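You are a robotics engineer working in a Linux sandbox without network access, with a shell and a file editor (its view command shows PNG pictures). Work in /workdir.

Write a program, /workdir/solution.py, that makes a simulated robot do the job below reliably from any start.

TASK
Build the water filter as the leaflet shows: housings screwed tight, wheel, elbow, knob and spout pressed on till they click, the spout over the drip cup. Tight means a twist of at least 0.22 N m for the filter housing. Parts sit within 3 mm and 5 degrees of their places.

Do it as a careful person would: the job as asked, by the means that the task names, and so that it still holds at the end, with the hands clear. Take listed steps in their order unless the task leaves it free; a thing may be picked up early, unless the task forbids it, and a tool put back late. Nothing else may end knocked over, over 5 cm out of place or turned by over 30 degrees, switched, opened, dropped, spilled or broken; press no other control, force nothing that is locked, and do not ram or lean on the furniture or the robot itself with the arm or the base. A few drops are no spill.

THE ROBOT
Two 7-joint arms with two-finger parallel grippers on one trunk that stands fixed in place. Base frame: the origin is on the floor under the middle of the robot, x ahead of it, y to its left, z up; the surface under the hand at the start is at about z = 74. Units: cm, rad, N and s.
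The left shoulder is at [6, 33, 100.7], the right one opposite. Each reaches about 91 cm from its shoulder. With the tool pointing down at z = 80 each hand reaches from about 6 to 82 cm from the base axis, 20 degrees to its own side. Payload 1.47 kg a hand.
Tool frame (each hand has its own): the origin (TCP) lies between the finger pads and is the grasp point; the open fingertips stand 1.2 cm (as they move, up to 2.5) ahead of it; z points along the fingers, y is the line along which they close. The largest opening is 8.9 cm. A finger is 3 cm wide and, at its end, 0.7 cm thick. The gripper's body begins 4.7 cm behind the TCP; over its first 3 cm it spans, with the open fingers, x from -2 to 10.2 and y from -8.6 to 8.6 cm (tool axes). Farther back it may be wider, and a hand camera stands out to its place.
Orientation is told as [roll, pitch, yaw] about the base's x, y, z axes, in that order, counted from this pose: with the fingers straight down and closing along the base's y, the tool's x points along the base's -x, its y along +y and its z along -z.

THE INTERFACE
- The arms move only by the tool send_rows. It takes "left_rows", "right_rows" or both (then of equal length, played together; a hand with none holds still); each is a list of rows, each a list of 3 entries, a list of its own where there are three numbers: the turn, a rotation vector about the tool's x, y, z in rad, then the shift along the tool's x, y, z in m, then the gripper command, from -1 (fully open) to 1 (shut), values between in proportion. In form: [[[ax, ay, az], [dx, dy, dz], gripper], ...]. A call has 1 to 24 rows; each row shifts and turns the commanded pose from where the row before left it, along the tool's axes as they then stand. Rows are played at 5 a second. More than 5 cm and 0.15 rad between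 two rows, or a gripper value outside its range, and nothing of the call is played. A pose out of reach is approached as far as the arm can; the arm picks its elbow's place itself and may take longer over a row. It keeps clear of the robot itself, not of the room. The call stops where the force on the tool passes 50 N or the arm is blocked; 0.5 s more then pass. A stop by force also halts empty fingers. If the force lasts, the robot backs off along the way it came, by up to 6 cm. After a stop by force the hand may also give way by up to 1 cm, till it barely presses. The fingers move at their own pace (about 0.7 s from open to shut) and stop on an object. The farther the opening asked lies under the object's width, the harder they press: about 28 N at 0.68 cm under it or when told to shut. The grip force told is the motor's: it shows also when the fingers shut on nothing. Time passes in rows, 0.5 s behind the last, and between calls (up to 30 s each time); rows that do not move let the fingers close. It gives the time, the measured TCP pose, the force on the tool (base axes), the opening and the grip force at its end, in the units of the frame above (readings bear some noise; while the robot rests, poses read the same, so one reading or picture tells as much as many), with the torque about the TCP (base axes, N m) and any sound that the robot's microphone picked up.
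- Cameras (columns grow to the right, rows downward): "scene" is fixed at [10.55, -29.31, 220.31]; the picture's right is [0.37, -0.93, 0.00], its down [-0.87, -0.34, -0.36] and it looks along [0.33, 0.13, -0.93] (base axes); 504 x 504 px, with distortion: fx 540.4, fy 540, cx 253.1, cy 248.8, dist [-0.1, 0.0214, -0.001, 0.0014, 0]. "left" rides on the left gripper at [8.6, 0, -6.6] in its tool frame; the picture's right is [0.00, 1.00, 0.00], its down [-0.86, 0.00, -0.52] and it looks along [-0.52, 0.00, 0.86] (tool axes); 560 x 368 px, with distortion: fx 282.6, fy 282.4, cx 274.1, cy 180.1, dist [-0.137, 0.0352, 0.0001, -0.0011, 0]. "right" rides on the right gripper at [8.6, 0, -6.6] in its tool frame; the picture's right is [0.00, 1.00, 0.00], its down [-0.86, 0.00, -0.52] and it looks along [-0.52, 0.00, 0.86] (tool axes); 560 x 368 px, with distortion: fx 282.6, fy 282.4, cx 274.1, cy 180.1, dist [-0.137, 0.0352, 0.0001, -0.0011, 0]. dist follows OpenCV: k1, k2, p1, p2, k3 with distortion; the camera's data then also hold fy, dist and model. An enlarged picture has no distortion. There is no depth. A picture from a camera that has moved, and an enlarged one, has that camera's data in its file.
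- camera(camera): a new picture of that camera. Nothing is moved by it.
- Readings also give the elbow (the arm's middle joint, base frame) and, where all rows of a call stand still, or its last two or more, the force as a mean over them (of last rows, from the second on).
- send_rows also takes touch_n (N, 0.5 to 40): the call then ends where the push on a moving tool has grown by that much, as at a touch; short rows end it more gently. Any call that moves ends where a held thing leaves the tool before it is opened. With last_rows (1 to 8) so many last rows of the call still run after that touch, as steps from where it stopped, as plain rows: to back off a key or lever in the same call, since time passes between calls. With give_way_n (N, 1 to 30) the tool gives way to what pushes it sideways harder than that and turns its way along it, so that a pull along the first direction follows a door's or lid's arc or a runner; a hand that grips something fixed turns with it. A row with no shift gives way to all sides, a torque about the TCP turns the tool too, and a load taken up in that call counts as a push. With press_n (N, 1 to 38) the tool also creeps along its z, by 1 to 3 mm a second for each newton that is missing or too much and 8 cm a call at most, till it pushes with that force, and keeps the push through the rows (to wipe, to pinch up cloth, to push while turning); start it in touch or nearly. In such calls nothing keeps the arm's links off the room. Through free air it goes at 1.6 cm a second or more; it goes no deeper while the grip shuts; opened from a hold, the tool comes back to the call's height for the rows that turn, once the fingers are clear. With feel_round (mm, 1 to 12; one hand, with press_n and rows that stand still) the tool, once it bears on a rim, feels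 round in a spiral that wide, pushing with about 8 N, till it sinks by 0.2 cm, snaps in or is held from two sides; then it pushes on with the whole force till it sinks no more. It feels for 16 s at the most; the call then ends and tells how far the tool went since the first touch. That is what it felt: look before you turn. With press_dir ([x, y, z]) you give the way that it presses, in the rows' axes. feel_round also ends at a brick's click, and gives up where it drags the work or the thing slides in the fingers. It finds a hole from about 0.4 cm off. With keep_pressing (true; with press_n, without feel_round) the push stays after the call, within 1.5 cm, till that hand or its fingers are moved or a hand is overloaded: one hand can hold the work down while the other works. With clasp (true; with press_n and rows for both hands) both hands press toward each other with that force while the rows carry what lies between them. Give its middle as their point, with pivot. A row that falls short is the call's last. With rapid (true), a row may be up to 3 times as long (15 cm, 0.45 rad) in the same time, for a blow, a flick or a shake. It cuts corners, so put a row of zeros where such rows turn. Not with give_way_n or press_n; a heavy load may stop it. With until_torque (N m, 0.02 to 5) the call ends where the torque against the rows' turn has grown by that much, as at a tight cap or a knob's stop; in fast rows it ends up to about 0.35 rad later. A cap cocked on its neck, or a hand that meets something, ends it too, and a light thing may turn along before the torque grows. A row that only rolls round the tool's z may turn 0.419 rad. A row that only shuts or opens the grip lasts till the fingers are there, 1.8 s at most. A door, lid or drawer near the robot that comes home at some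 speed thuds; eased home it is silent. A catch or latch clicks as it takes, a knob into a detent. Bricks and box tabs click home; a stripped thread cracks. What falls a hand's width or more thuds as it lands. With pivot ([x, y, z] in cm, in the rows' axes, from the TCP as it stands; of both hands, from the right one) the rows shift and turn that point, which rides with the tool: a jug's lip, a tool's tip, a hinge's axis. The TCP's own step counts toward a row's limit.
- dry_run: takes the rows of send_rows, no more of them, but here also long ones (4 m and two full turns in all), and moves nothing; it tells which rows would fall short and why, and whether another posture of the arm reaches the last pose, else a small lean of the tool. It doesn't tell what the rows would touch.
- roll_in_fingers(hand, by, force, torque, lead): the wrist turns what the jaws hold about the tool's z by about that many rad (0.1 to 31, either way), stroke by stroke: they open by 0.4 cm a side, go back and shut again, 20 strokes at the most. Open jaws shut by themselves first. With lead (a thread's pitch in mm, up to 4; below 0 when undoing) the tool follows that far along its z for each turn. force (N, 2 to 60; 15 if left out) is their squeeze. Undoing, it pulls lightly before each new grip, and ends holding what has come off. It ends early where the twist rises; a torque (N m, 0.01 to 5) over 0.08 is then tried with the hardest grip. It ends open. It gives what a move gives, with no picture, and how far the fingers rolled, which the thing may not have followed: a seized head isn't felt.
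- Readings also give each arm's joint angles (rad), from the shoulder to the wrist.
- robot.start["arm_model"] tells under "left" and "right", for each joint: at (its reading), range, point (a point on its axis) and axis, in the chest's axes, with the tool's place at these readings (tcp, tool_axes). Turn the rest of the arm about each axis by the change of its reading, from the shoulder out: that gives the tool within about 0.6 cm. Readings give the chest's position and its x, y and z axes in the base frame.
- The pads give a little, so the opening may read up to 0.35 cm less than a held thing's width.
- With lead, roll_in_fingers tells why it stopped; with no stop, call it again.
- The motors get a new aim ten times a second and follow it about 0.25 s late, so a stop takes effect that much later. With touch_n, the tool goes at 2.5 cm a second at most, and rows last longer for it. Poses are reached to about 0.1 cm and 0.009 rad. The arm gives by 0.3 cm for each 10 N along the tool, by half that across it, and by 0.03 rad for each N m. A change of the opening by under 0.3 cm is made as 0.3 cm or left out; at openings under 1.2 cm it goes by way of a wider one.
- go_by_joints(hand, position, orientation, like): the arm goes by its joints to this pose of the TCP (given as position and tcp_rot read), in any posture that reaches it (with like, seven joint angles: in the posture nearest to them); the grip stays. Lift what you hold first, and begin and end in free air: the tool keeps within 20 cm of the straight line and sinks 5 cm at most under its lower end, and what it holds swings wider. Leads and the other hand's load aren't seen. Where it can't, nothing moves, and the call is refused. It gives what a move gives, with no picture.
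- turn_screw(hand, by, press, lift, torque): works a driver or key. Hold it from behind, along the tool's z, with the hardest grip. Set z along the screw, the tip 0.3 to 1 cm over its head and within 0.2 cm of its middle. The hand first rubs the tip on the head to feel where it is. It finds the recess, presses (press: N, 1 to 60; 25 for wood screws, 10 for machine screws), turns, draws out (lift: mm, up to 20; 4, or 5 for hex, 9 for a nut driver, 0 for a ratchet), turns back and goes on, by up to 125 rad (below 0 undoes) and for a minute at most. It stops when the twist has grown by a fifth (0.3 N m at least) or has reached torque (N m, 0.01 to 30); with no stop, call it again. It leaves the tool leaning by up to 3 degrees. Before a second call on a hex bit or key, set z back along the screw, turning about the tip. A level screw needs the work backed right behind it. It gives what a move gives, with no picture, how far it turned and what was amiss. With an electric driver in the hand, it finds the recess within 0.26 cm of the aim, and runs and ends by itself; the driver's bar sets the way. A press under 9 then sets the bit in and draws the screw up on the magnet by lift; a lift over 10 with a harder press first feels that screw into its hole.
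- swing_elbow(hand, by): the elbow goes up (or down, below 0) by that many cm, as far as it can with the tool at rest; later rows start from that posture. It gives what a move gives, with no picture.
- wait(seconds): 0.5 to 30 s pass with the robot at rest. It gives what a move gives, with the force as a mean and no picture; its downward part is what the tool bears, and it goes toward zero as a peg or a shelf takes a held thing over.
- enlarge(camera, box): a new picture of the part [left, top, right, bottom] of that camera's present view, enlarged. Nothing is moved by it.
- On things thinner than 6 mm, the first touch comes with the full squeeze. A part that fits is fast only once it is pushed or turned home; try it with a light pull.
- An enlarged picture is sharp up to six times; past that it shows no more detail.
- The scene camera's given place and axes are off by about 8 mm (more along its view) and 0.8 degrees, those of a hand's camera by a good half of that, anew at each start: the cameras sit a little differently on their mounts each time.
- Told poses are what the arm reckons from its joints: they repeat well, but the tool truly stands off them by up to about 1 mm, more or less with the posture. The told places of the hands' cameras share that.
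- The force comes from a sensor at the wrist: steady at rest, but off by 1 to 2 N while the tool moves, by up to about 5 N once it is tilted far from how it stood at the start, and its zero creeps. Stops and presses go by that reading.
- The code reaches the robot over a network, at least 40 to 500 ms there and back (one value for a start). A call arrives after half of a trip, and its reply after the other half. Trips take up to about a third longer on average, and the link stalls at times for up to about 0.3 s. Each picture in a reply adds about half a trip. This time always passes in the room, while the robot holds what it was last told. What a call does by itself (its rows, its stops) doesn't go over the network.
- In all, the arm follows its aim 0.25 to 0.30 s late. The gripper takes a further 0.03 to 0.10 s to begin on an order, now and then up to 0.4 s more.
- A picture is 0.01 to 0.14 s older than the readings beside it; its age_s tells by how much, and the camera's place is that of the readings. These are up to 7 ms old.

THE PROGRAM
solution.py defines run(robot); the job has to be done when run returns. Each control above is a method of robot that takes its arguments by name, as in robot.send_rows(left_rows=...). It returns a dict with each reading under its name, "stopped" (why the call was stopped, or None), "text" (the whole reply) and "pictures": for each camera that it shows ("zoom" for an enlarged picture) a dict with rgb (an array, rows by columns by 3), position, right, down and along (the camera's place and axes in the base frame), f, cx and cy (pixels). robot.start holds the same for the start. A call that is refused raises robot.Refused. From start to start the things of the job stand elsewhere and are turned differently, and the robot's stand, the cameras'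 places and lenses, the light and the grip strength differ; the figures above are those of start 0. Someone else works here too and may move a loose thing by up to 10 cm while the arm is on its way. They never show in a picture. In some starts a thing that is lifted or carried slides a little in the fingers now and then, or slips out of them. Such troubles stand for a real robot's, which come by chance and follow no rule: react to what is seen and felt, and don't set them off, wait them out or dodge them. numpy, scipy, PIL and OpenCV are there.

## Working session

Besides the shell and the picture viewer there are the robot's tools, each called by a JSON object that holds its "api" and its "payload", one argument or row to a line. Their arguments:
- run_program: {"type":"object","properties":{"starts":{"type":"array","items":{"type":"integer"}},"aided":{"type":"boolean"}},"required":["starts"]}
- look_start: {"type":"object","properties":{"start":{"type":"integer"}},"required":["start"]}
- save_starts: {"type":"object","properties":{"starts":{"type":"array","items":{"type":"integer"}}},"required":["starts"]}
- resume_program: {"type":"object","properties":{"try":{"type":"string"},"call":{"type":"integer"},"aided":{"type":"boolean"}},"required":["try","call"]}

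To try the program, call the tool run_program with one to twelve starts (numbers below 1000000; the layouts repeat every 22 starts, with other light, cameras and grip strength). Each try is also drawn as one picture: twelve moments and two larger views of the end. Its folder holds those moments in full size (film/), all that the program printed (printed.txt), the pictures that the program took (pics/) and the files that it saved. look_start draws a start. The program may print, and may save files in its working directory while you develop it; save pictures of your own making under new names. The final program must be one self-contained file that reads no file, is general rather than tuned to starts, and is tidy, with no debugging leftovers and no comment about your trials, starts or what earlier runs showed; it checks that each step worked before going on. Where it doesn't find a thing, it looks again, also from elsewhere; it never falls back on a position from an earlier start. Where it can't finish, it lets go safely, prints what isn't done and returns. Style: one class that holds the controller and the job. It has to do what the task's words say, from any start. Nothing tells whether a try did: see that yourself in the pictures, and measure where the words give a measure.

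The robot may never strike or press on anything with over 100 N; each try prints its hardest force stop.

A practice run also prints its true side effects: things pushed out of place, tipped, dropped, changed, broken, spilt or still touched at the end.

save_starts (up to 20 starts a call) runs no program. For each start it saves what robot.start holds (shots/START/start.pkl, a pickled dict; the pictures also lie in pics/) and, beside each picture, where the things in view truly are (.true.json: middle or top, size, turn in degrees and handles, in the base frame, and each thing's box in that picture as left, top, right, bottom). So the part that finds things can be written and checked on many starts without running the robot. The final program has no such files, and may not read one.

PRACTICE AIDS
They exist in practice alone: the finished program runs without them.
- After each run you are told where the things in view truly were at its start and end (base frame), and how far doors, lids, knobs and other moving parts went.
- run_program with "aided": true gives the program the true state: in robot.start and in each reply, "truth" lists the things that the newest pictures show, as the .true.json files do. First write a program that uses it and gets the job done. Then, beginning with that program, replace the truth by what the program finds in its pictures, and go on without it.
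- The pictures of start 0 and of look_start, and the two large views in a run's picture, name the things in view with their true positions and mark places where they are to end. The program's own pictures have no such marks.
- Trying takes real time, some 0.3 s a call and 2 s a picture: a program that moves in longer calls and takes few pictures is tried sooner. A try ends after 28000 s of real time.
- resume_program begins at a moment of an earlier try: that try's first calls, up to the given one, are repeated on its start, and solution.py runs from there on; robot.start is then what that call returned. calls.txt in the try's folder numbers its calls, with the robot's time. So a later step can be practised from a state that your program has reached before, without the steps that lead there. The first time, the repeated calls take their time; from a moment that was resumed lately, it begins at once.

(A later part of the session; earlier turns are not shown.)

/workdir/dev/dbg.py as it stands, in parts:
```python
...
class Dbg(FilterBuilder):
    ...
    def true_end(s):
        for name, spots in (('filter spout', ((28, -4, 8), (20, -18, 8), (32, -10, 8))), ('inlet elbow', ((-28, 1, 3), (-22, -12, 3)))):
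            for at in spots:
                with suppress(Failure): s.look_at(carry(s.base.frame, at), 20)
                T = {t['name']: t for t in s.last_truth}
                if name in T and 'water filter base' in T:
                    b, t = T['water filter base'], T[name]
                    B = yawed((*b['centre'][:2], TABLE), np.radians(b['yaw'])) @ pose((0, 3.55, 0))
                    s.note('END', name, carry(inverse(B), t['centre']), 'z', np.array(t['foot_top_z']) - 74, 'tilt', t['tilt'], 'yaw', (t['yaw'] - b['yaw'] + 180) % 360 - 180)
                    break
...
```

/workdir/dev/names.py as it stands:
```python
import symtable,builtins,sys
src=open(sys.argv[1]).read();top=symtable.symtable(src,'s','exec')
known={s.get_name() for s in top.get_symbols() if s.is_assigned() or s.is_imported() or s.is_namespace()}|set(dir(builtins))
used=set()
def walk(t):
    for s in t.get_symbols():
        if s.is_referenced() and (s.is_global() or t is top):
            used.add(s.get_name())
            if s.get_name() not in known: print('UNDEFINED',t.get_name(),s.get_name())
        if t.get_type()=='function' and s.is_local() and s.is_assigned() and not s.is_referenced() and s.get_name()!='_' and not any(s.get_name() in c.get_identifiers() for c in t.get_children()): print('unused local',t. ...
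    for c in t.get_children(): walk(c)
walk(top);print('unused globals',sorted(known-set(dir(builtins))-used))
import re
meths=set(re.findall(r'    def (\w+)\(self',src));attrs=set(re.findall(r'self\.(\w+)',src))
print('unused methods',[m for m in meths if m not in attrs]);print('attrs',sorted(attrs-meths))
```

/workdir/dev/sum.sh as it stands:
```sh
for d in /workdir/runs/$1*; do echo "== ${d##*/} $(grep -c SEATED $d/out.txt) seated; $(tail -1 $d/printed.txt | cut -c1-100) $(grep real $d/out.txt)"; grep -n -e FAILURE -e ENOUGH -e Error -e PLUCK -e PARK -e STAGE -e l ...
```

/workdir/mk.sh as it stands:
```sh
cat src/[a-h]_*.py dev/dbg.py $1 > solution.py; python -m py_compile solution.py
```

{"api": "resume_program", "payload": {
  "try": "runs/050_start98",
  "call": 529,
  "aided": true
}}

```text
start 98: the program ran to its end; ended at 1229 s after 32 calls; force stops 0; side effects: none; picture: runs/058_start98/film.png
truly, at the start (base frame, cm): water filter base middle [49.5, 1.7, 76.4], turned -172.0 degrees; sealing ring middle [60.8, 31.5, 75.4], turned 68.0 degrees; sediment cartridge middle [74.0, 9.2, 77.5], turned 4.0 degrees; cartridge cap middle [66.0, -13.3, 75.1], turned -150.0 degrees; sealing ring middle [58.0, 24.6, 75.4], turned 68.0 degrees; carbon cartridge middle [72.2, 36.3, 77.5], turned 15.0 degrees; cartridge cap middle [84.1, -33.6, 75.1], turned -143.0 degrees; sealing ring middle [55.3, 17.6, 75.4], turned 68.0 degrees; mineral cartridge middle [45.7, 22.9, 77.5], turned -135.0 degrees; cartridge cap middle [90.3, -43.3, 75.1], turned -47.0 degrees; top bar middle [74.7, -6.6, 75.4], turned -77.0 degrees; spout collar middle [53.0, -17.5, 75.0], turned -96.0 degrees; drip cup middle [48.0, -43.1, 75.1], turned 97.0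 degrees; drip grid middle [56.2, -36.9, 75.3], turned -166.0 degrees; filter housing middle [43.1, 34.8, 76.7], turned 115.0 degrees; filter housing middle [74.9, 25.1, 76.7], turned 83.0 degrees
truly, at the end (base frame, cm): water filter base middle [49.6, 1.9, 76.4], turned -173.0 degrees; sealing ring middle [44.3, -3.0, 77.0], turned -150.0 degrees; sediment cartridge middle [60.8, -0.9, 80.3], turned 101.0 degrees; cartridge cap middle [60.8, -1.0, 84.1], turned -67.0 degrees; sealing ring middle [60.8, -0.8, 77.0], turned -151.0 degrees; sealing ring middle [52.6, -1.9, 77.0], turned -136.0 degrees; mineral cartridge middle [44.3, -3.0, 80.3], turned 23.0 degrees; cartridge cap middle [44.4, -3.1, 84.1], turned -1.0 degrees; top bar middle [52.6, -1.8, 88.1], turned 7.0 degrees; spout collar middle [36.7, -5.4, 77.8], turned 122.0 degrees; drip cup middle [35.4, 5.1, 75.9], turned 135.0 degrees; drip grid middle [35.5, 5.1, 76.5], turned -83.0 degrees; filter housing middle [60.8, -0.8, 82.7], turned 39.0 degrees; filter housing middle [52.6, -1.9, 82.7], turned 125.0 degrees; filter housing middle [44.3, -2.9, 82.7], turned 156.0 degrees; month wheel middle [52.6, -1.8, 89.6], turned -153.0 degrees
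```

{"api": "resume_program", "payload": {
  "try": "runs/046_start103",
  "call": 578,
  "aided": true
}}

```text
start 103: the program ran to its end; ended at 3493 s after 962 calls; force stops 0; side effects: none; picture: runs/059_start103/film.png
truly, at the start (base frame, cm): water filter base middle [61.4, -3.5, 76.4], turned -90.0 degrees; sealing ring middle [54.3, 38.8, 75.4], turned 102.0 degrees; sediment cartridge middle [44.2, 5.2, 77.5], turned 49.0 degrees; cartridge cap middle [38.1, -19.2, 75.1], turned -24.0 degrees; sealing ring middle [55.9, 31.5, 75.4], turned 102.0 degrees; carbon cartridge middle [86.7, 23.0, 77.5], turned -82.0 degrees; cartridge cap middle [45.6, -18.4, 75.1], turned -93.0 degrees; sealing ring middle [57.5, 24.1, 75.4], turned 102.0 degrees; mineral cartridge middle [64.7, 22.1, 77.5], turned -31.0 degrees; cartridge cap middle [52.1, -39.8, 75.1], turned -124.0 degrees; top bar middle [74.0, -12.4, 75.4], turned -82.0 degrees; spout collar middle [84.1, -36.5, 75.0], turned 162.0 degrees; drip cup middle [39.4, -39.0, 75.1], turned -46.0 degrees; drip grid middle [63.5, -33.9, 75.3], turned 125.0 degrees; filter housing middle [73.9, 14.8, 76.7], turned -84.0 degrees; filter housing middle [86.8, 33.4, 76.7], turned 32.0 degrees
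truly, at the end (base frame, cm): water filter base middle [61.3, -3.5, 76.4], turned -90.0 degrees; sealing ring middle [65.4, -9.3, 77.0], turned 90.0 degrees; sediment cartridge middle [65.5, 7.3, 80.3], turned -41.0 degrees; cartridge cap middle [65.5, -9.3, 84.1], turned 34.0 degrees; sealing ring middle [65.4, 7.3, 77.0], turned -61.0 degrees; carbon cartridge middle [65.4, -1.0, 80.3], turned -142.0 degrees; cartridge cap middle [65.5, 7.4, 84.1], turned 177.0 degrees; sealing ring middle [65.4, -1.1, 77.0], turned -20.0 degrees; mineral cartridge middle [65.5, -9.3, 80.3], turned 30.0 degrees; cartridge cap middle [65.4, -1.0, 84.1], turned 101.0 degrees; top bar middle [65.4, -0.9, 88.1], turned -90.0 degrees; spout collar middle [66.8, -17.0, 77.8], turned -117.0 degrees; drip cup middle [56.5, -17.1, 75.9], turned -1.0 degrees; drip grid middle [56.6, -17.0, 76.5], turned 81.0 degrees; filter housing middle [65.5, 7.3, 82.7], turned 75.0 degrees; filter housing middle [65.5, -1.0, 82.7], turned -144.0 degrees
```

{"api": "resume_program", "payload": {
  "try": "runs/046_start100",
  "call": 553,
  "aided": true
}}

```text
start 100: the program ran to its end; ended at 1334 s after 33 calls; force stops 0; side effects: none; picture: runs/060_start100/film.png
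truly, at the start (base frame, cm): water filter base middle [52.1, -0.1, 76.4], turned 180.0 degrees; sealing ring middle [57.8, 36.0, 75.4], turned 98.0 degrees; sediment cartridge middle [69.1, 26.5, 77.5], turned 81.0 degrees; cartridge cap middle [44.7, -34.3, 75.1], turned -156.0 degrees; sealing ring middle [58.9, 28.5, 75.4], turned 98.0 degrees; carbon cartridge middle [39.0, 16.1, 77.5], turned -72.0 degrees; cartridge cap middle [50.0, -15.4, 75.1], turned -107.0 degrees; sealing ring middle [60.0, 21.1, 75.4], turned 98.0 degrees; mineral cartridge middle [37.0, 38.3, 77.5], turned 70.0 degrees; cartridge cap middle [79.8, -43.1, 75.1], turned -150.0 degrees; top bar middle [73.5, -1.8, 75.4], turned -87.0 degrees; spout collar middle [54.9, -37.0, 75.0], turned 59.0 degrees; drip cup middle [45.5, -24.4, 75.1], turned 169.0 degrees; drip grid middle [69.8, -17.9, 75.3], turned 20.0 degrees; filter housing middle [77.5, 28.6, 76.7], turned 83.0 degrees; filter housing middle [50.8, 12.7, 76.7], turned -1.0 degrees
truly, at the end (base frame, cm): water filter base middle [52.0, 0.0, 76.4], turned 180.0 degrees; sealing ring middle [46.2, -4.1, 77.0], turned -125.0 degrees; sediment cartridge middle [62.8, -4.2, 80.3], turned -129.0 degrees; sealing ring middle [54.5, -4.2, 77.0], turned -173.0 degrees; carbon cartridge middle [54.5, -4.2, 80.3], turned 91.0 degrees; cartridge cap middle [62.9, -4.3, 84.1], turned 73.0 degrees; sealing ring middle [62.9, -4.3, 77.0], turned -159.0 degrees; mineral cartridge middle [46.3, -4.2, 80.3], turned 10.0 degrees; cartridge cap middle [46.2, -4.2, 84.1], turned -76.0 degrees; top bar middle [54.6, -4.2, 88.1], turned 179.0 degrees; spout collar middle [38.3, -5.5, 77.8], turned -167.0 degrees; drip cup middle [38.5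, 5.0, 75.9], turned 18.0 degrees; drip grid middle [38.5, 5.0, 76.5], turned -131.0 degrees; filter housing middle [54.5, -4.2, 82.7], turned 152.0 degrees; filter housing middle [62.8, -4.2, 82.7], turned 92.0 degrees; filter housing middle [46.2, -4.1, 82.7], turned -144.0 degrees
```

```bash
cd /workdir; for r in 058_start98 060_start100; do echo == $r; cut -c1-200 runs/$r/out.txt | grep -v "route"; done; echo; head -70 runs/059_start103/out.txt | grep -v route | cut -c1-200; cat runs/059_start103/printed.txt
```

```text
== 058_start98
    restored /workdir/ck/31_35_102_37_-5_94_1172.gz 31_35_102_37_-5_94_1172
530 pic 0 right
    refit base [ 0.04 -0.01  0.  ] 0.77
    swings [0.76 0.55 0.71 0.58 0.51] [  3.96  -7.09   4.16 -19.19  17.4 ]
    refit spout [ 0.04 -0.06 -0.02] 0.76
    PLACED spout [13.56  2.06  2.88] tilt 0.7 yaw 4.0 0.76
    AIM 3.955859603257575
    TAKE spout left cost 2.0 lean 1 w 1.2 [36.98 -5.31 76.88]
531 send l  p [ 31.01  35.46 101.64] F [ 0.  -0.1  0.4] M [ 0.02 -0.02  0.  ] g 3.57 0.1 
532 go_b r  p [ 30.9  -35.55 101.64] F [ 0.4  0.1 -0.6] M [-0.03  0.07  0.01] g 3.57 0.1 
533 go_b l  p [35.92 -0.87 97.81] F [ 0.1 -0.1  0.6] M [ 0.02 -0.01  0.  ] g 3.57 0.2 
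534 pic 1 left
    swings [0.72 0.54 0.53 0.52 0.5 ] [ -0.64  -8.74   6.53 -19.18  14.13]
    refit spout [-0.2   0.12  0.  ] 0.72
535 send l {'touch_n': 12} p [35.74 -0.61 94.34] F [ 0.  -0.1  0.8] M [ 0.01 -0.01  0.01] g 3.57 0.1 
536 send l {'touch_n': 6} p [35.8  -0.69 90.75] F [-0.1  0.   0.6] M [ 0.01 -0.02  0.  ] g 3.57 0.0 
537 send l  p [35.8  -0.68 90.78] F [0.2 0.2 0.7] M [ 0.   -0.03  0.02] g 1.15 27.8 heard: pop heard: pop
538 send l {'touch_n': 8} p [36.13 -0.63 90.78] F [-0.2 -0.1  0.5] M [-0.03  0.   -0.01] g 1.15 28.0 
539 send l  p [36.13 -0.63 90.78] F [-0.1  0.1  0.5] M [ 0.01 -0.01  0.  ] g 1.15 28.0 
540 send l  p [36.13 -0.63 90.78] F [ 0.  -0.1  0.5] M [ 0.02 -0.01 -0.01] g 3.63 0.0 heard: snap heard: snap
541 send l {'touch_n': 6} p [36.09 -0.65 97.85] F [ 0.  -0.2  0.4] M [ 0.03 -0.01 -0.01] g 3.63 0.0 
542 pic 2 left
    refit base [-0.17  0.07  0.  ] 0.73
    swings [0.76 0.59 0.53 0.55 0.53] [ -0.75  -4.61   7.94 -13.72  15.83]
    refit spout [ 0.02 -0.01 -0.16] 0.76
    PLACED spout [13.57  2.01  2.74] tilt 0.3 yaw -0.7 0.76
    SEATED spout
543 send r  p [ 30.99 -35.52 101.65] F [ 0.4  0.2 -0.5] M [-0.03  0.08  0.  ] g 3.57 0.0 
    CHECKPOINT spout call 543 t 1195.8 /workdir/ck/36_-1_98_31_-36_102_1196.gz
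544 go_b l  p [ 46.17   4.06 104.32] F [ 0.  -0.4  0.2] M [ 0.07 -0.02  0.01] g 3.63 0.1 
545 pic 3 left
546 go_b l  p [ 39.2    0.44 102.31] F [ 0.1 -0.1  0.5] M [0.   0.02 0.  ] g 3.63 0.2 
547 pic 4 left
548 go_b l  p [ 49.77  11.07 102.3 ] F [ 0.1 -0.1  0.4] M [ 0.03 -0.01 -0.01] g 3.63 0.0 
549 pic 5 left
    refit base [-0.14  0.01  0.  ] 0.66
550 go_b l  p [26.61 -1.11 98.3 ] F [ 0.1 -0.1  0.8] M [-0.01 -0.07  0.  ] g 3.63 0.1 
551 go_b l  p [26.59 -1.05 92.27] F [-0.1  0.2  0.7] M [-0.05 -0.09  0.02] g 3.63 0.1 
552 pic 6 left
553 go_b l  p [31.23 17.28 92.38] F [ 0.1 -0.1  0.5] M [ 0.02 -0.04 -0.01] g 3.63 0.0 
554 pic 7 left
555 go_b l  p [25.67  8.07 96.18] F [-0.1  0.1  1. ] M [ 0.03 -0.13  0.01] g 3.63 0.0 
556 pic 8 left
557 go_b l  p [67.66  9.22 93.31] F [-0.2  0.   0.3] M [ 0.01 -0.02  0.  ] g 3.63 0.1 
558 go_b l  p [74.23  4.74 87.4 ] F [-0.4  0.   0.5] M [ 0.02 -0.05  0.01] g 3.63 0.0 
559 pic 9 left
560 go_b l  p [70.05 18.22 87.33] F [ 0.2 -0.1  0.5] M [ 0.04 -0.01 -0.01] g 3.63 0.0 
561 pic 10 left
    real 33 s, cpu 10 s, sim 1229 s
== 060_start100
    restored /workdir/ck/31_35_102_38_-5_93_1273.gz 31_35_102_39_-5_93_1278
554 pic 0 right
    refit base [-0.   -0.01  0.  ] 0.72
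    swings [0.71 0.53 0.65 0.53 0.55] [  2.3   -7.33   3.74 -20.22  15.23]
    refit spout [ 0.05  0.09 -0.22] 0.71
    PLACED spout [13.55  1.91  2.68] tilt 0.7 yaw 2.3 0.71
    AIM 2.297571393574338
    TAKE spout left cost 2.0 lean 1 w 1.2 [38.41 -5.44 76.68]
555 send l  p [ 31.01  35.47 101.67] F [-0.8  0.3  0.1] M [-0.06 -0.12  0.  ] g 3.56 0.1 
556 go_b r  p [38.62 -4.96 99.36] F [ 0.4 -0.5 -0.3] M [0.04 0.07 0.01] g 3.56 0.0 
557 go_b r  p [ 30.97 -35.55 101.66] F [ 0.3  0.1 -0.4] M [-0.04  0.05  0.03] g 3.56 0.1 
558 go_b l  p [38.09 -1.11 97.66] F [-0.7  0.4  0.2] M [-0.06 -0.11  0.  ] g 3.56 0.2 
559 pic 1 left
    swings [0.63 0.23 0.39 0.2  0.27] [  1.5   -7.67   8.48 -18.94  16.35]
    refit spout [0.1  0.16 0.  ] 0.63
560 send l {'touch_n': 12} p [38.04 -0.87 94.21] F [-0.9  0.5  0.1] M [-0.07 -0.14 -0.01] g 3.56 0.0 
561 send l {'touch_n': 6} p [38.14 -0.9  90.68] F [-0.9  0.5  0.2] M [-0.08 -0.14 -0.01] g 3.56 0.1 
562 send l  p [38.09 -0.89 90.69] F [-2.3  0.7  0.2] M [-0.08 -0.09 -0.13] g 1.15 27.7 
563 send l {'touch_n': 8} p [38.46 -0.93 90.7 ] F [-1.9  0.7  0.8] M [-0.07  0.03 -0.07] g 1.15 28.0 heard: pop heard: pop
564 send l  p [38.44 -0.92 90.69] F [-1.3  0.3  0. ] M [-0.09 -0.06 -0.04] g 1.15 27.9 
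565 send l  p [38.45 -0.93 90.69] F [-0.8  0.3  0. ] M [-0.06 -0.12 -0.01] g 3.63 0.1 heard: snap heard: snap
566 send l {'touch_n': 6} p [38.37 -0.91 97.72] F [-1.   0.5 -0.1] M [-0.09 -0.16 -0.02] g 3.63 0.1 
567 pic 2 left
    refit base [-0.12  0.15  0.  ] 0.75
    swings [0.66 0.31 0.33 0.23 0.33] [  0.36  -6.09   6.04 -17.74  18.8 ]
    refit spout [ 0.37  0.07 -0.18] 0.66
    PLACED spout [13.22  1.93  2.72] tilt 1.0 yaw 0.4 0.66
    SEATED spout
568 send r  p [ 31.01 -35.52 101.66] F [ 0.2 -0.2 -0.3] M [0.01 0.04 0.02] g 3.56 0.1 
    CHECKPOINT spout call 568 t 1305.7 /workdir/ck/38_-1_98_31_-36_102_1306.gz
569 go_b l  p [ 46.9   -1.58 104.56] F [-0.7  0.8  0.3] M [-0.12 -0.08 -0.05] g 3.63 0.1 
570 pic 3 left
571 go_b l  p [ 51.91   9.16 102.48] F [-1.1  0.4 -0.2] M [-0.07 -0.16  0.02] g 3.63 0.1 
572 pic 4 left
573 go_b l  p [ 41.17  -1.52 102.42] F [-0.7  0.5  0. ] M [-0.08 -0.1  -0.02] g 3.63 0.0 
574 pic 5 left
    refit base [ 0.01 -0.1   0.  ] 0.65
575 go_b l  p [28.92  0.52 92.53] F [-1.3 -0.4 -0.2] M [ 0.05 -0.14 -0.04] g 3.63 0.1 
576 pic 6 left
577 go_b l  p [35.54 18.1  92.55] F [-1.1  0.1 -0.5] M [-0.04 -0.14  0.05] g 3.63 0.1 
578 pic 7 left
579 go_b l  p [26.77 10.2  90.75] F [-1.2  0.  -0.4] M [-0.03 -0.1   0.05] g 3.63 0.0 
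580 pic 8 left
581 go_b l  p [26.83 10.2  96.75] F [-1.4  0.  -0.7] M [-0.03 -0.11  0.05] g 3.63 0.0 
582 go_b l  p [54.45  3.81 93.65] F [-1.2  0.3 -0.3] M [-0.06 -0.16  0.05] g 3.63 0.1 
583 go_b l  p [76.34 -1.25 87.59] F [-1.   0.9  0. ] M [-0.13 -0.15 -0.01] g 3.63 0.2 
584 pic 9 left
585 go_b l  p [73.9  13.29 87.57] F [-1.4  0.6 -0.2] M [-0.1  -0.19  0.08] g 3.63 0.0 
586 pic 10 left
    real 31 s, cpu 9 s, sim 1334 s

    restored /workdir/ck/31_35_102_66_-19_93_1253.gz 31_35_102_66_-17_93_1246
550 pic 0 right
    refit base [-0.46  0.32  0.  ] 0.57
    swings [0.77 0.5  0.67 0.51 0.66] [  4.19  -5.48   7.03 -16.15  19.91]
    refit spout [ 0.08  0.1  -0.24] 0.77
    PLACED spout [13.48  2.08  2.66] tilt 0.6 yaw 4.2 0.77
    AIM 4.192002947556044
    TAKE spout left cost 3.0 lean 31 w 1.2 [ 66.84 -18.18  76.66]
551 send l  p [ 30.97  35.57 101.62] F [-1.5  1.  -0.3] M [-0.15 -0.25 -0.01] g 3.6 0.1 
552 go_b r  p [ 65.54 -17.49 111.5 ] F [-0.7 -0.8  1. ] M [ 0.08 -0.01  0.07] g 3.57 0.0 
553 go_b r  p [ 30.99 -35.51 101.72] F [-0.9 -0.5  0.9] M [ 0.09 -0.12  0.03] g 3.57 0.2 
554 go_b l  p [ 56.15  18.21 108.35] F [-1.5  0.2 -0.4] M [-0.03 -0.25 -0.05] g 3.57 0.0 
555 go_b l  p [ 61.63 -18.36  98.19] F [-1.8 -0.1  0.7] M [ 0.02 -0.2  -0.02] g 3.6 0.1 
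556 pic 1 left
    swings [0.5  0.44 0.32 0.36 0.29] [ -1.06  -7.56   5.26 -16.59  16.75]
    refit spout [ 0.37 -0.22  0.  ] 0.5
557 send l {'touch_n': 12} p [ 61.75 -18.61  94.37] F [-1.8  0.1  1.1] M [-0.01 -0.16 -0.03] g 3.57 0.1 
558 send l {'touch_n': 6} p [ 61.99 -18.54  91.02] F [-1.8  2.1  1.4] M [ 0.03 -0.18  0.  ] g 3.6 1.1 
559 send l  p [ 62.1  -18.24  91.21] F [-1.8  5.3  2.7] M [ 0.14 -0.27  0.27] g 1.19 28.0 heard: pop heard: pop
560 send l {'touch_n': 8} p [ 62.14 -18.13  91.24] F [-3.4  8.8  4.7] M [ 0.19 -0.23  0.51] g 1.25 28.7 
561 send l  p [ 62.12 -18.13  91.24] F [-3.6  9.3  4.6] M [ 0.22 -0.24  0.41] g 1.25 28.4 
562 send l  p [ 62.09 -18.01  91.23] F [-1.6  0.2  1. ] M [-0.01 -0.15 -0.03] g 3.6 0.2 
563 send l {'touch_n': 6} p [ 62.02 -18.79  98.06] F [-1.6 -0.1  1. ] M [ 0.02 -0.15 -0.02] g 3.6 0.1 
564 pic 2 left
    refit base [-0.11  0.35  0.  ] 0.59
    swings [0.55 0.45 0.5  0.49 0.59] [  5.46  -6.71   7.28 -18.12  12.06]
    refit spout [0.23 0.01 0.17] 0.59
    PLACED spout [13.58  2.23  3.07] tilt 0.7 yaw 12.1 0.59
    TAKE spout right cost 0.1 lean 1 w 1.2 [ 67.06 -17.91  77.07]
565 send r  p [ 31.   -35.5  101.69] F [-1.1 -0.7  0.6] M [ 0.12 -0.16  0.01] g 3.57 0.0 
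566 go_b l  p [ 56.37  18.1  108.25] F [-1.3  0.  -0.5] M [ 0.02 -0.22 -0.05] g 3.6 0.1 
567 go_b l  p [ 30.95  35.46 101.66] F [-1.4  0.9 -0.6] M [-0.13 -0.24 -0.01] g 3.6 0.1 
568 go_b r  p [ 50.35 -29.78 104.58] F [-1.  -0.6  0.9] M [ 0.1  -0.13  0.03] g 3.57 0.0 
569 go_b r  p [ 67.   -17.75  94.16] F [-1.  -0.4  0.8] M [ 0.07 -0.13  0.04] g 3.57 0.0 
570 pic 3 right
    swings [0.49 0.52 0.65 0.45 0.49] [ -2.62  -8.97   3.5  -17.82  15.34]
    refit spout [-0.   -0.36  0.  ] 0.65
571 send r {'touch_n': 12} p [ 66.99 -18.12  90.42] F [-1.2 -0.4  0.7] M [ 0.07 -0.16  0.03] g 3.57 0.1 
572 send r {'touch_n': 6} p [ 66.95 -18.13  87.09] F [-1.  -0.4  0.6] M [ 0.08 -0.15  0.02] g 3.57 0.1 
573 send r  p [ 66.75 -17.44  87.09] F [-0.9  6.   0.7] M [ 0.6  -0.18  0.04] g 1.19 27.9 
574 send r {'touch_n': 15} p [ 66.86 -17.96  94.14] F [-0.7 -0.6  0. ] M [ 0.1  -0.13  0.03] g 1.19 27.7 
575 go_b r  p [ 66.86 -18.24  91.63] F [-0.8 -0.5  0.4] M [ 0.08 -0.12  0.01] g 1.19 28.4 
576 pic 4 right
    load [ 0.04  0.07 -0.01] [-0.01  0.   -0.  ] 0.22
    load [-0.08  1.35 -0.2 ] [-0.12 -0.    0.06] 0.54
    load [-0.13  0.18  0.65] [-0.02 -0.01  0.  ] 0.16
    refit base [-0.13 -0.09  0.  ] 0.65
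    off [ 0.02  1.36 -4.88]
577 send r {'touch_n': 8} p [ 66.84 -18.02  89.1 ] F [-1.  -0.6  0.1] M [ 0.08 -0.16 -0.01] g 1.19 27.7 
578 pic 5 right
    load [0.02 0.   0.01] [ 0. -0.  0.] 0.54
    load [ 0.09 -0.03 -0.06] [-0.    0.01 -0.01] 0.5
    load [-0.04  0.04  0.65] [ 0.01 -0.01  0.  ] 0.42
    refit base [ 0.07 -0.17  0.  ] 0.63
    off [ 0.12 -0.16 -2.28]
579 send r {'touch_n': 8} p [ 66.87 -18.2   89.08] F [-0.9 -0.8 -0.3] M [ 0.13 -0.15 -0.01] g 1.19 28.1 
580 send r {'touch_n': 5} p [ 66.81 -18.17  88.63] F [-0.6 -0.5  0.7] M [ 0.06 -0.14  0.  ] g 1.19 27.9 stopped in row 6 (right hand): TOUCH
    height [-0.15  0.01  1.81]
581 send r {'press_n': 8, 'feel_round': 3} p [ 66.73 -18.43  87.76] F [-0.4 -0.4  1.4] M [ 0.03 -0.17  0.  ] g 1.19 27.9 the right tool went since the first touch: [-0.11, -0.24, -0.87] stopped in row
582 pic 6 right
    load [-0.04 -0.04 -0.01] [ 0.  0. -0.] 0.51
    load [ 0.32  0.07 -0.08] [-0.01  0.02 -0.01] 0.42
    load [0.09 0.21 0.5 ] [-0.01  0.01  0.01] 0.4
    height 0.9536128672932307
583 send r {'touch_n': 15} p [ 66.79 -18.5   90.24] F [-0.7 -0.4 -0.2] M [ 0.06 -0.11  0.  ] g 1.19 28.2 
```

```bash
cd /workdir; grep -n -e FAILURE -e ENOUGH -e AIM -e "PLACED spout" runs/059_start103/out.txt | cut -c1-150; mkdir -p /tmp/ck_old; mv ck/* /tmp/ck_old/; cp /tmp/ck_old/31_35_102_66_-17_93_1260.gz ck/
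```

```text
6:    PLACED spout [13.48  2.08  2.66] tilt 0.6 yaw 4.2 0.77
7:    AIM 4.192002947556044
30:    PLACED spout [13.58  2.23  3.07] tilt 0.7 yaw 12.1 0.59
149:    PLACED spout [13.7   2.02  2.67] tilt 1.2 yaw -4.9 0.58
206:    PLACED spout [13.77  1.83  3.18] tilt 0.8 yaw -4.3 0.5
214:    FAILURE the spout is not where it should be
628:    FAILURE no knob is to be seen
1006:    FAILURE no knob is to be seen
1465:    FAILURE no knob is to be seen
1724:    FAILURE the spout is not where it should be
1796:    FAILURE the spout collar is not where it should be
1864:    FAILURE the fingers did not close on the spout collar
1958:    FAILURE the spout collar is not where it should be
1959:    ENOUGH
```

{"api": "resume_program", "payload": {
  "try": "runs/046_start103",
  "call": 578,
  "aided": true
}}

```text
start 103: the program ran to its end; ended at 1304 s after 37 calls; force stops 0; side effects: none; picture: runs/061_start103/film.png
truly, at the start (base frame, cm): water filter base middle [61.4, -3.5, 76.4], turned -90.0 degrees; sealing ring middle [54.3, 38.8, 75.4], turned 102.0 degrees; sediment cartridge middle [44.2, 5.2, 77.5], turned 49.0 degrees; cartridge cap middle [38.1, -19.2, 75.1], turned -24.0 degrees; sealing ring middle [55.9, 31.5, 75.4], turned 102.0 degrees; carbon cartridge middle [86.7, 23.0, 77.5], turned -82.0 degrees; cartridge cap middle [45.6, -18.4, 75.1], turned -93.0 degrees; sealing ring middle [57.5, 24.1, 75.4], turned 102.0 degrees; mineral cartridge middle [64.7, 22.1, 77.5], turned -31.0 degrees; cartridge cap middle [52.1, -39.8, 75.1], turned -124.0 degrees; top bar middle [74.0, -12.4, 75.4], turned -82.0 degrees; spout collar middle [84.1, -36.5, 75.0], turned 162.0 degrees; drip cup middle [39.4, -39.0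, 75.1], turned -46.0 degrees; drip grid middle [63.5, -33.9, 75.3], turned 125.0 degrees; filter housing middle [73.9, 14.8, 76.7], turned -84.0 degrees; filter housing middle [86.8, 33.4, 76.7], turned 32.0 degrees
truly, at the end (base frame, cm): water filter base middle [61.3, -3.5, 76.4], turned -90.0 degrees; sediment cartridge middle [65.5, 7.3, 80.3], turned -41.0 degrees; sealing ring middle [65.4, 7.3, 77.0], turned -61.0 degrees; carbon cartridge middle [65.4, -1.0, 80.3], turned -142.0 degrees; cartridge cap middle [65.5, 7.4, 84.1], turned 177.0 degrees; cartridge cap middle [65.4, -1.0, 84.1], turned 101.0 degrees; spout collar middle [66.9, -17.1, 77.8], turned -138.0 degrees; drip cup middle [56.5, -17.0, 75.9], turned -1.0 degrees; drip grid middle [56.5, -17.0, 76.5], turned 81.0 degrees; filter housing middle [65.5, 7.3, 82.7], turned 75.0 degrees; filter housing middle [65.5, -1.0, 82.7], turned -144.0 degrees; inlet elbow middle [66.2, 12.7, 78.9], turned -89.0 degrees; filter spout middle [61.9, -17.1, 84.0], turned -90.0 degrees; flow knob middle [62.0, -19.5, 78.3], turned 176.0 degrees; seal rest middle [55.9, 31.5, 74.6], turned -78.0 degrees; rack post middle [59.1, 47.0, 81.6], turned 90.0 degrees
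```

```bash
cd /workdir; head -48 runs/061_start103/out.txt | grep -v route | cut -c1-200; sed -n 140,230p runs/059_start103/out.txt | grep -v route | cut -c1-200
```

```text
    restored /workdir/ck/31_35_102_66_-17_93_1260.gz 31_35_102_66_-17_93_1246
579 pic 0 right
    refit base [-0.02  0.01  0.  ] 0.76
    swings [0.76 0.5  0.71 0.49 0.52] [  2.52  -6.91   2.5  -16.65  16.65]
    refit spout [-0.07 -0.09 -0.43] 0.76
    PLACED spout [13.68  1.93  2.47] tilt 0.3 yaw 2.5 0.76
    AIM 2.5171207818065713
    TAKE spout left cost 3.0 lean 30 w 1.2 [ 66.71 -17.13  76.47]
580 send l  p [ 30.99  35.53 101.64] F [-1.2  0.8 -0.4] M [-0.11 -0.21 -0.02] g 3.6 0.0 
581 go_b r  p [ 65.51 -17.52 111.41] F [-1.  -1.1  0.4] M [ 0.1  -0.08  0.08] g 3.57 0.0 
582 go_b r  p [ 30.98 -35.57 101.7 ] F [-0.8 -0.4  1. ] M [ 0.08 -0.11  0.03] g 3.57 0.0 
583 go_b l  p [ 55.69  18.68 107.88] F [-1.3 -0.1 -0.4] M [ 0.01 -0.23 -0.03] g 3.57 0.0 
584 go_b l  p [ 61.61 -17.22  98.03] F [-1.7  0.   0.9] M [ 0.01 -0.18 -0.03] g 3.6 0.1 
585 pic 1 left
    swings [0.67 0.37 0.51 0.32 0.34] [  0.48  -6.76   7.74 -16.79  18.1 ]
    refit spout [-0.13  0.03  0.  ] 0.67
586 send l {'touch_n': 12} p [ 61.47 -17.45  94.31] F [-1.6  0.   0.8] M [ 0.01 -0.17 -0.02] g 3.57 0.1 
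587 send l {'touch_n': 6} p [ 61.48 -17.33  91.02] F [-1.7  0.1  0.7] M [ 0.   -0.21 -0.03] g 3.6 0.1 
588 send l  p [ 61.47 -17.36  91.01] F [-1.8 -0.1  0.9] M [ 0.02 -0.21 -0.02] g 1.19 27.2 heard: pop heard: pop
589 send l {'touch_n': 8} p [ 61.41 -17.09  90.98] F [-0.7 -0.3  0.8] M [-0.01 -0.21 -0.02] g 1.19 27.9 
590 send l  p [ 61.41 -17.09  90.98] F [-1.1 -0.1  0.7] M [ 0.   -0.15 -0.02] g 1.19 27.8 
591 send l  p [ 61.41 -17.1   90.98] F [-1.5 -0.1  0.8] M [ 0.02 -0.15 -0.02] g 3.57 0.1 heard: snap heard: snap
592 send l {'touch_n': 6} p [ 61.44 -17.05  97.97] F [-1.6  0.1  0.8] M [ 0.   -0.16 -0.02] g 3.57 0.0 
593 pic 2 left
    refit base [ 0.08 -0.05  0.  ] 0.7
    swings [0.7  0.38 0.55 0.37 0.41] [  1.75  -7.     8.59 -19.44  23.13]
    refit spout [-0.1   0.47 -0.12] 0.7
    PLACED spout [13.12  1.9   2.78] tilt 1.9 yaw 1.8 0.7
    SEATED spout
594 send r  p [ 30.99 -35.49 101.68] F [-1.  -0.4  0.6] M [ 0.08 -0.14  0.03] g 3.57 0.2 
    CHECKPOINT spout call 594 t 1271.7 /workdir/ck/61_-17_98_31_-35_102_1272.gz
595 go_b l  p [ 59.35  -7.08 104.36] F [-2.2 -0.7 -0.3] M [ 0.1  -0.32 -0.09] g 3.57 0.1 
596 pic 3 left
597 go_b l  p [ 55.31 -11.   102.3 ] F [-1.7  0.2 -0.4] M [-0.01 -0.28 -0.06] g 3.57 0.0 
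598 pic 4 left
599 go_b l  p [ 50.95  18.89 110.46] F [-1.7  0.3 -0.6] M [-0.02 -0.27 -0.06] g 3.57 0.1 
600 go_b l  p [ 30.94  35.51 101.62] F [-1.4  0.8 -0.4] M [-0.11 -0.22 -0.02] g 3.57 0.0 
601 go_b r  p [ 48.17 -22.1  107.75] F [-0.9 -0.5  0.4] M [ 0.11 -0.13  0.05] g 3.57 0.0 
602 go_b r  p [ 55.35   4.09 102.15] F [-0.9 -0.4  0.5] M [ 0.1  -0.09  0.06] g 3.57 0.0 
603 pic 5 right
    refit base [ 0.04 -0.05  0.  ] 0.67
608 send r {'press_n': 22} p [ 67.84 -18.51  87.68] F [-3.2 -1.5 21. ] M [-0.03  0.06  0.01] g 1.19 28.2 
609 send r {'press_n': 22, 'feel_round': 3} p [ 67.88 -18.6   87.58] F [1.1 3.4 5.8] M [ 0.24 -0.29  0.  ] g 1.19 28.2 the right tool went since the first touch: [0.02, -0.08, -0.09]
610 send r {'press_n': 28, 'feel_round': 5} p [ 67.9  -18.46  87.44] F [-1.4  2.   8. ] M [-0.01 -0.24 -0.07] g 1.19 27.2 the right tool went since the first touch: [0.06, 0.12, -0.16]
611 send r  p [ 67.88 -18.41  87.46] F [-0.8 -0.4  0.8] M [ 0.05 -0.1  -0.01] g 3.57 0.0 
612 send r {'touch_n': 6} p [ 67.88 -20.03  93.63] F [-0.8 -0.5  0.6] M [ 0.06 -0.11 -0.01] g 3.57 0.0 
613 pic 16 right
    refit base [0.09 0.09 0.  ] 0.64
    swings [0.58 0.54 0.45 0.55 0.43] [ -4.9  -11.41   5.52 -22.49  16.86]
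    refit spout [ 0.02 -0.11 -0.23] 0.58
    PLACED spout [13.7   2.02  2.67] tilt 1.2 yaw -4.9 0.58
    TAKE spout right cost 0.1 lean 1 w 1.2 [ 67.09 -18.13  76.67]
614 send r  p [ 67.88 -20.01  93.61] F [-0.7 -0.5  0.6] M [ 0.05 -0.1  -0.01] g 3.57 0.0 
615 go_b r  p [ 67.88 -20.02  99.64] F [-0.7 -0.5  0.5] M [ 0.07 -0.08 -0.02] g 3.57 0.1 
616 go_b r  p [ 66.98 -18.45  93.77] F [-0.8 -1.   1.2] M [ 0.13 -0.1   0.03] g 3.57 0.0 
617 pic 17 right
    swings [0.37 0.44 0.31 0.43 0.4 ] [ -0.34  -7.44   7.84 -16.45  17.24]
    refit spout [ 0.05 -0.06  0.  ] 0.44
618 send r {'touch_n': 12} p [ 67.1  -18.5   90.09] F [-0.9 -0.5  1. ] M [ 0.08 -0.1   0.02] g 3.57 0.1 
619 send r {'touch_n': 6} p [ 67.05 -18.37  86.66] F [-0.9 -0.7  1.1] M [ 0.11 -0.11  0.01] g 3.57 0.1 
620 send r  p [ 67.13 -17.63  86.71] F [2.1 6.2 0.6] M [ 0.6  -0.28 -0.02] g 1.39 27.2 
621 send r {'touch_n': 15} p [ 67.1  -18.23  93.66] F [-0.9 -0.3  0.2] M [ 0.05 -0.12  0.02] g 1.19 27.8 
622 go_b r  p [ 67.   -18.39  91.55] F [-0.7 -0.5  0.4] M [ 0.07 -0.1   0.02] g 1.19 27.7 
623 pic 18 right
    load [-0.1   0.07  0.01] [-0.01 -0.    0.  ] 0.17
    load [ 0.02  1.09 -0.1 ] [-0.09  0.    0.06] 0.12
    load [-0.36 -0.3   0.68] [ 0.04 -0.03  0.  ] 0.21
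    load [-2.14 -0.09 -0.19] [ 0.01 -0.21 -0.  ] 0.07
    load [-1.    0.07 -0.06] [-0.01 -0.1   0.  ] -0.01
    load [ 0.93  0.09 -0.05] [-0.01  0.1   0.01] -0.03
    load [ 2.23  0.13 -0.21] [-0.01  0.2   0.01] 0.2
    load [-0.72 -0.32  1.44] [ 0.04 -0.05  0.  ] 0.17
    load [ 0.42 -0.02  2.16] [0.02 0.03 0.03] 0.13
    load [-0.77  0.01  1.46] [ 0.02 -0.06  0.02] 0.02
    load [ 0.41 -0.    2.16] [0.02 0.03 0.01] 0.13
    refit base [-0.18  0.02  0.  ] 0.57
    off [-0.11  0.23 -4.64]
624 send r {'touch_n': 8} p [ 66.9  -18.26  89.18] F [-1.  -0.2  0.1] M [ 0.07 -0.16  0.02] g 1.19 27.6 
625 pic 19 right
    load [-0.12 -0.01 -0.  ] [ 0. -0. -0.] 0.08
    load [-0.06  1.08 -0.04] [-0.09 -0.    0.06] 0.12
    load [0.62 0.22 0.49] [-0.02  0.04  0.01] 0.22
    load [-2.03  0.09 -0.21] [-0.01 -0.2   0.  ] -0.01
    load [-1.06 -0.01 -0.04] [-0.  -0.1 -0. ] -0.03
    load [ 1.07  0.2  -0.05] [-0.02  0.1   0.01] 0.15
    load [ 1.78  0.02 -0.09] [-0.    0.19 -0.  ] 0.24
    load [0.23 0.26 1.28] [-0.01  0.02  0.04] 0.24
    load [-0.23  0.17  2.19] [ 0.01 -0.01  0.04] 0.23
    load [0.23 0.25 1.28] [-0.    0.02  0.04] 0.22
    load [-0.22  0.23  2.18] [-0.   -0.01  0.03] 0.22
    refit base [-0.01 -0.08  0.  ] 0.55
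    off [ 0.14 -0.08 -2.27]
626 send r {'touch_n': 8} p [ 67.04 -18.27  89.22] F [-0.6 -0.6  0.3] M [ 0.09 -0.08  0.02] g 1.19 27.9 
627 send r {'touch_n': 5} p [ 67.02 -18.29  86.7 ] F [-0.6  0.   4.7] M [-0.04  0.15  0.  ] g 1.19 27.7 
    height [-0.06  0.05 -0.21]
628 send r {'press_n': 16} p [ 66.86 -18.34  85.24] F [-3.  -0.5  2.6] M [ 0.03  0.27 -0.06] g 1.19 27.9 
629 send r {'press_n': 22} p [ 66.99 -18.35  82.51] F [-2.3 -1.1  1.1] M [0.   0.07 0.  ] g 1.25 28.3 
630 send r {'press_n': 22, 'feel_round': 3} p [ 67.15 -18.28  81.95] F [-3.7 -1.3  9.7] M [-0.07 -0.1  -0.09] g 1.28 27.7 the right tool went since the first touch: [0.15, 0.05, -0.43]
631 send r {'press_n': 28, 'feel_round': 5} p [ 67.68 -18.58  81.61] F [1.2 2.3 7.4] M [-0.1  0.1  0. ] g 1.28 27.4 the right tool went since the first touch: [0.55, -0.29, -0.33]
632 send r  p [ 67.69 -18.57  81.62] F [-0.6 -0.2  0.8] M [ 0.08 -0.07  0.02] g 1.97 0.4 
633 send r {'touch_n': 6} p [ 67.41 -19.08  87.97] F [-0.6 -0.4  0.7] M [ 0.06 -0.06  0.03] g 1.97 0.0 
634 pic 20 right
    refit base [-0.04  0.07  0.  ] 0.56
    swings [0.39 0.32 0.32 0.33 0.31] [ -4.34  -7.99   8.71 -18.84  19.42]
    refit spout [-0.17 -0.19  0.28] 0.39
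    PLACED spout [13.77  1.83  3.18] tilt 0.8 yaw -4.3 0.5
    TAKE spout right cost 0.1 lean 1 w 1.2 [ 66.68 -18.18  77.18]
635 send r  p [ 67.4  -19.08  87.93] F [-0.6 -0.5  0.7] M [ 0.08 -0.06  0.02] g 3.65 0.1 
636 go_b r  p [ 66.87 -18.2   94.15] F [-0.6 -0.9  0.6] M [ 0.14 -0.07  0.02] g 3.65 0.1 
637 pic 21 right
    swings [0.16 0.21 0.04 0.16 0.07] [ -0.31  -6.94   7.36 -16.87  17.08]
    refit spout [-0.11  0.07  0.  ] 0.21
    FAILURE the spout is not where it should be
638 send r {'touch_n': 15} p [ 66.85 -18.09 101.16] F [-0.7 -0.5  0.6] M [ 0.08 -0.07  0.02] g 3.65 0.1 
639 go_b r  p [ 64.25 -18.55 102.34] F [-0.5 -0.7  0.8] M [ 0.13 -0.04  0.05] g 3.65 0.1 
640 pic 22 right
641 go_b r  p [ 63.72 -17.07 102.39] F [-0.6 -0.8  1. ] M [ 0.12 -0.07  0.01] g 3.65 0.0 
642 pic 23 right
    FALLEN spout [ 64.67 -15.2   79.49] tilt 95.0 0.29 flat False reach 3
    TRUE ([67.2, -18.6, 80.2], 1) ([67.2, -18.6, 77.8], 0) ([66.8, -17.1, 77.8], 0)
643 go_b r  p [ 66.88 -23.06  98.38] F [-0.4 -0.7  1.1] M [ 0.02 -0.06 -0.03] g 3.65 0.1 
644 pic 24 right
645 go_b r  p [ 66.82 -28.13  96.51] F [-0.7 -0.5  0.9] M [ 0.04 -0.08 -0.02] g 3.65 0.0 
646 pic 25 right
```

```bash
cd /workdir; python - <<'EOF'
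import re
t=open('dev/dbg.py').read()
t=t.replace("""(('filter spout', ((28, -4, 8), (20, -18, 8), (32, -10, 8))), ('inlet elbow', ((-28, 1, 3), (-22, -12, 3))))""","()")
open('dev/dbg.py','w').write(t)
t=open('dev/sum.sh').read()
t=t.replace('-e PLUCK','-e AIM -e PLUCK')
open('dev/sum.sh','w').write(t)
EOF
rm -f ck/*; sh mk.sh dev/x0.py; python dev/names.py solution.py | grep UNDEF; rm -rf /tmp/src_062; cp -r src /tmp/src_062
```

```text
(no output)
```

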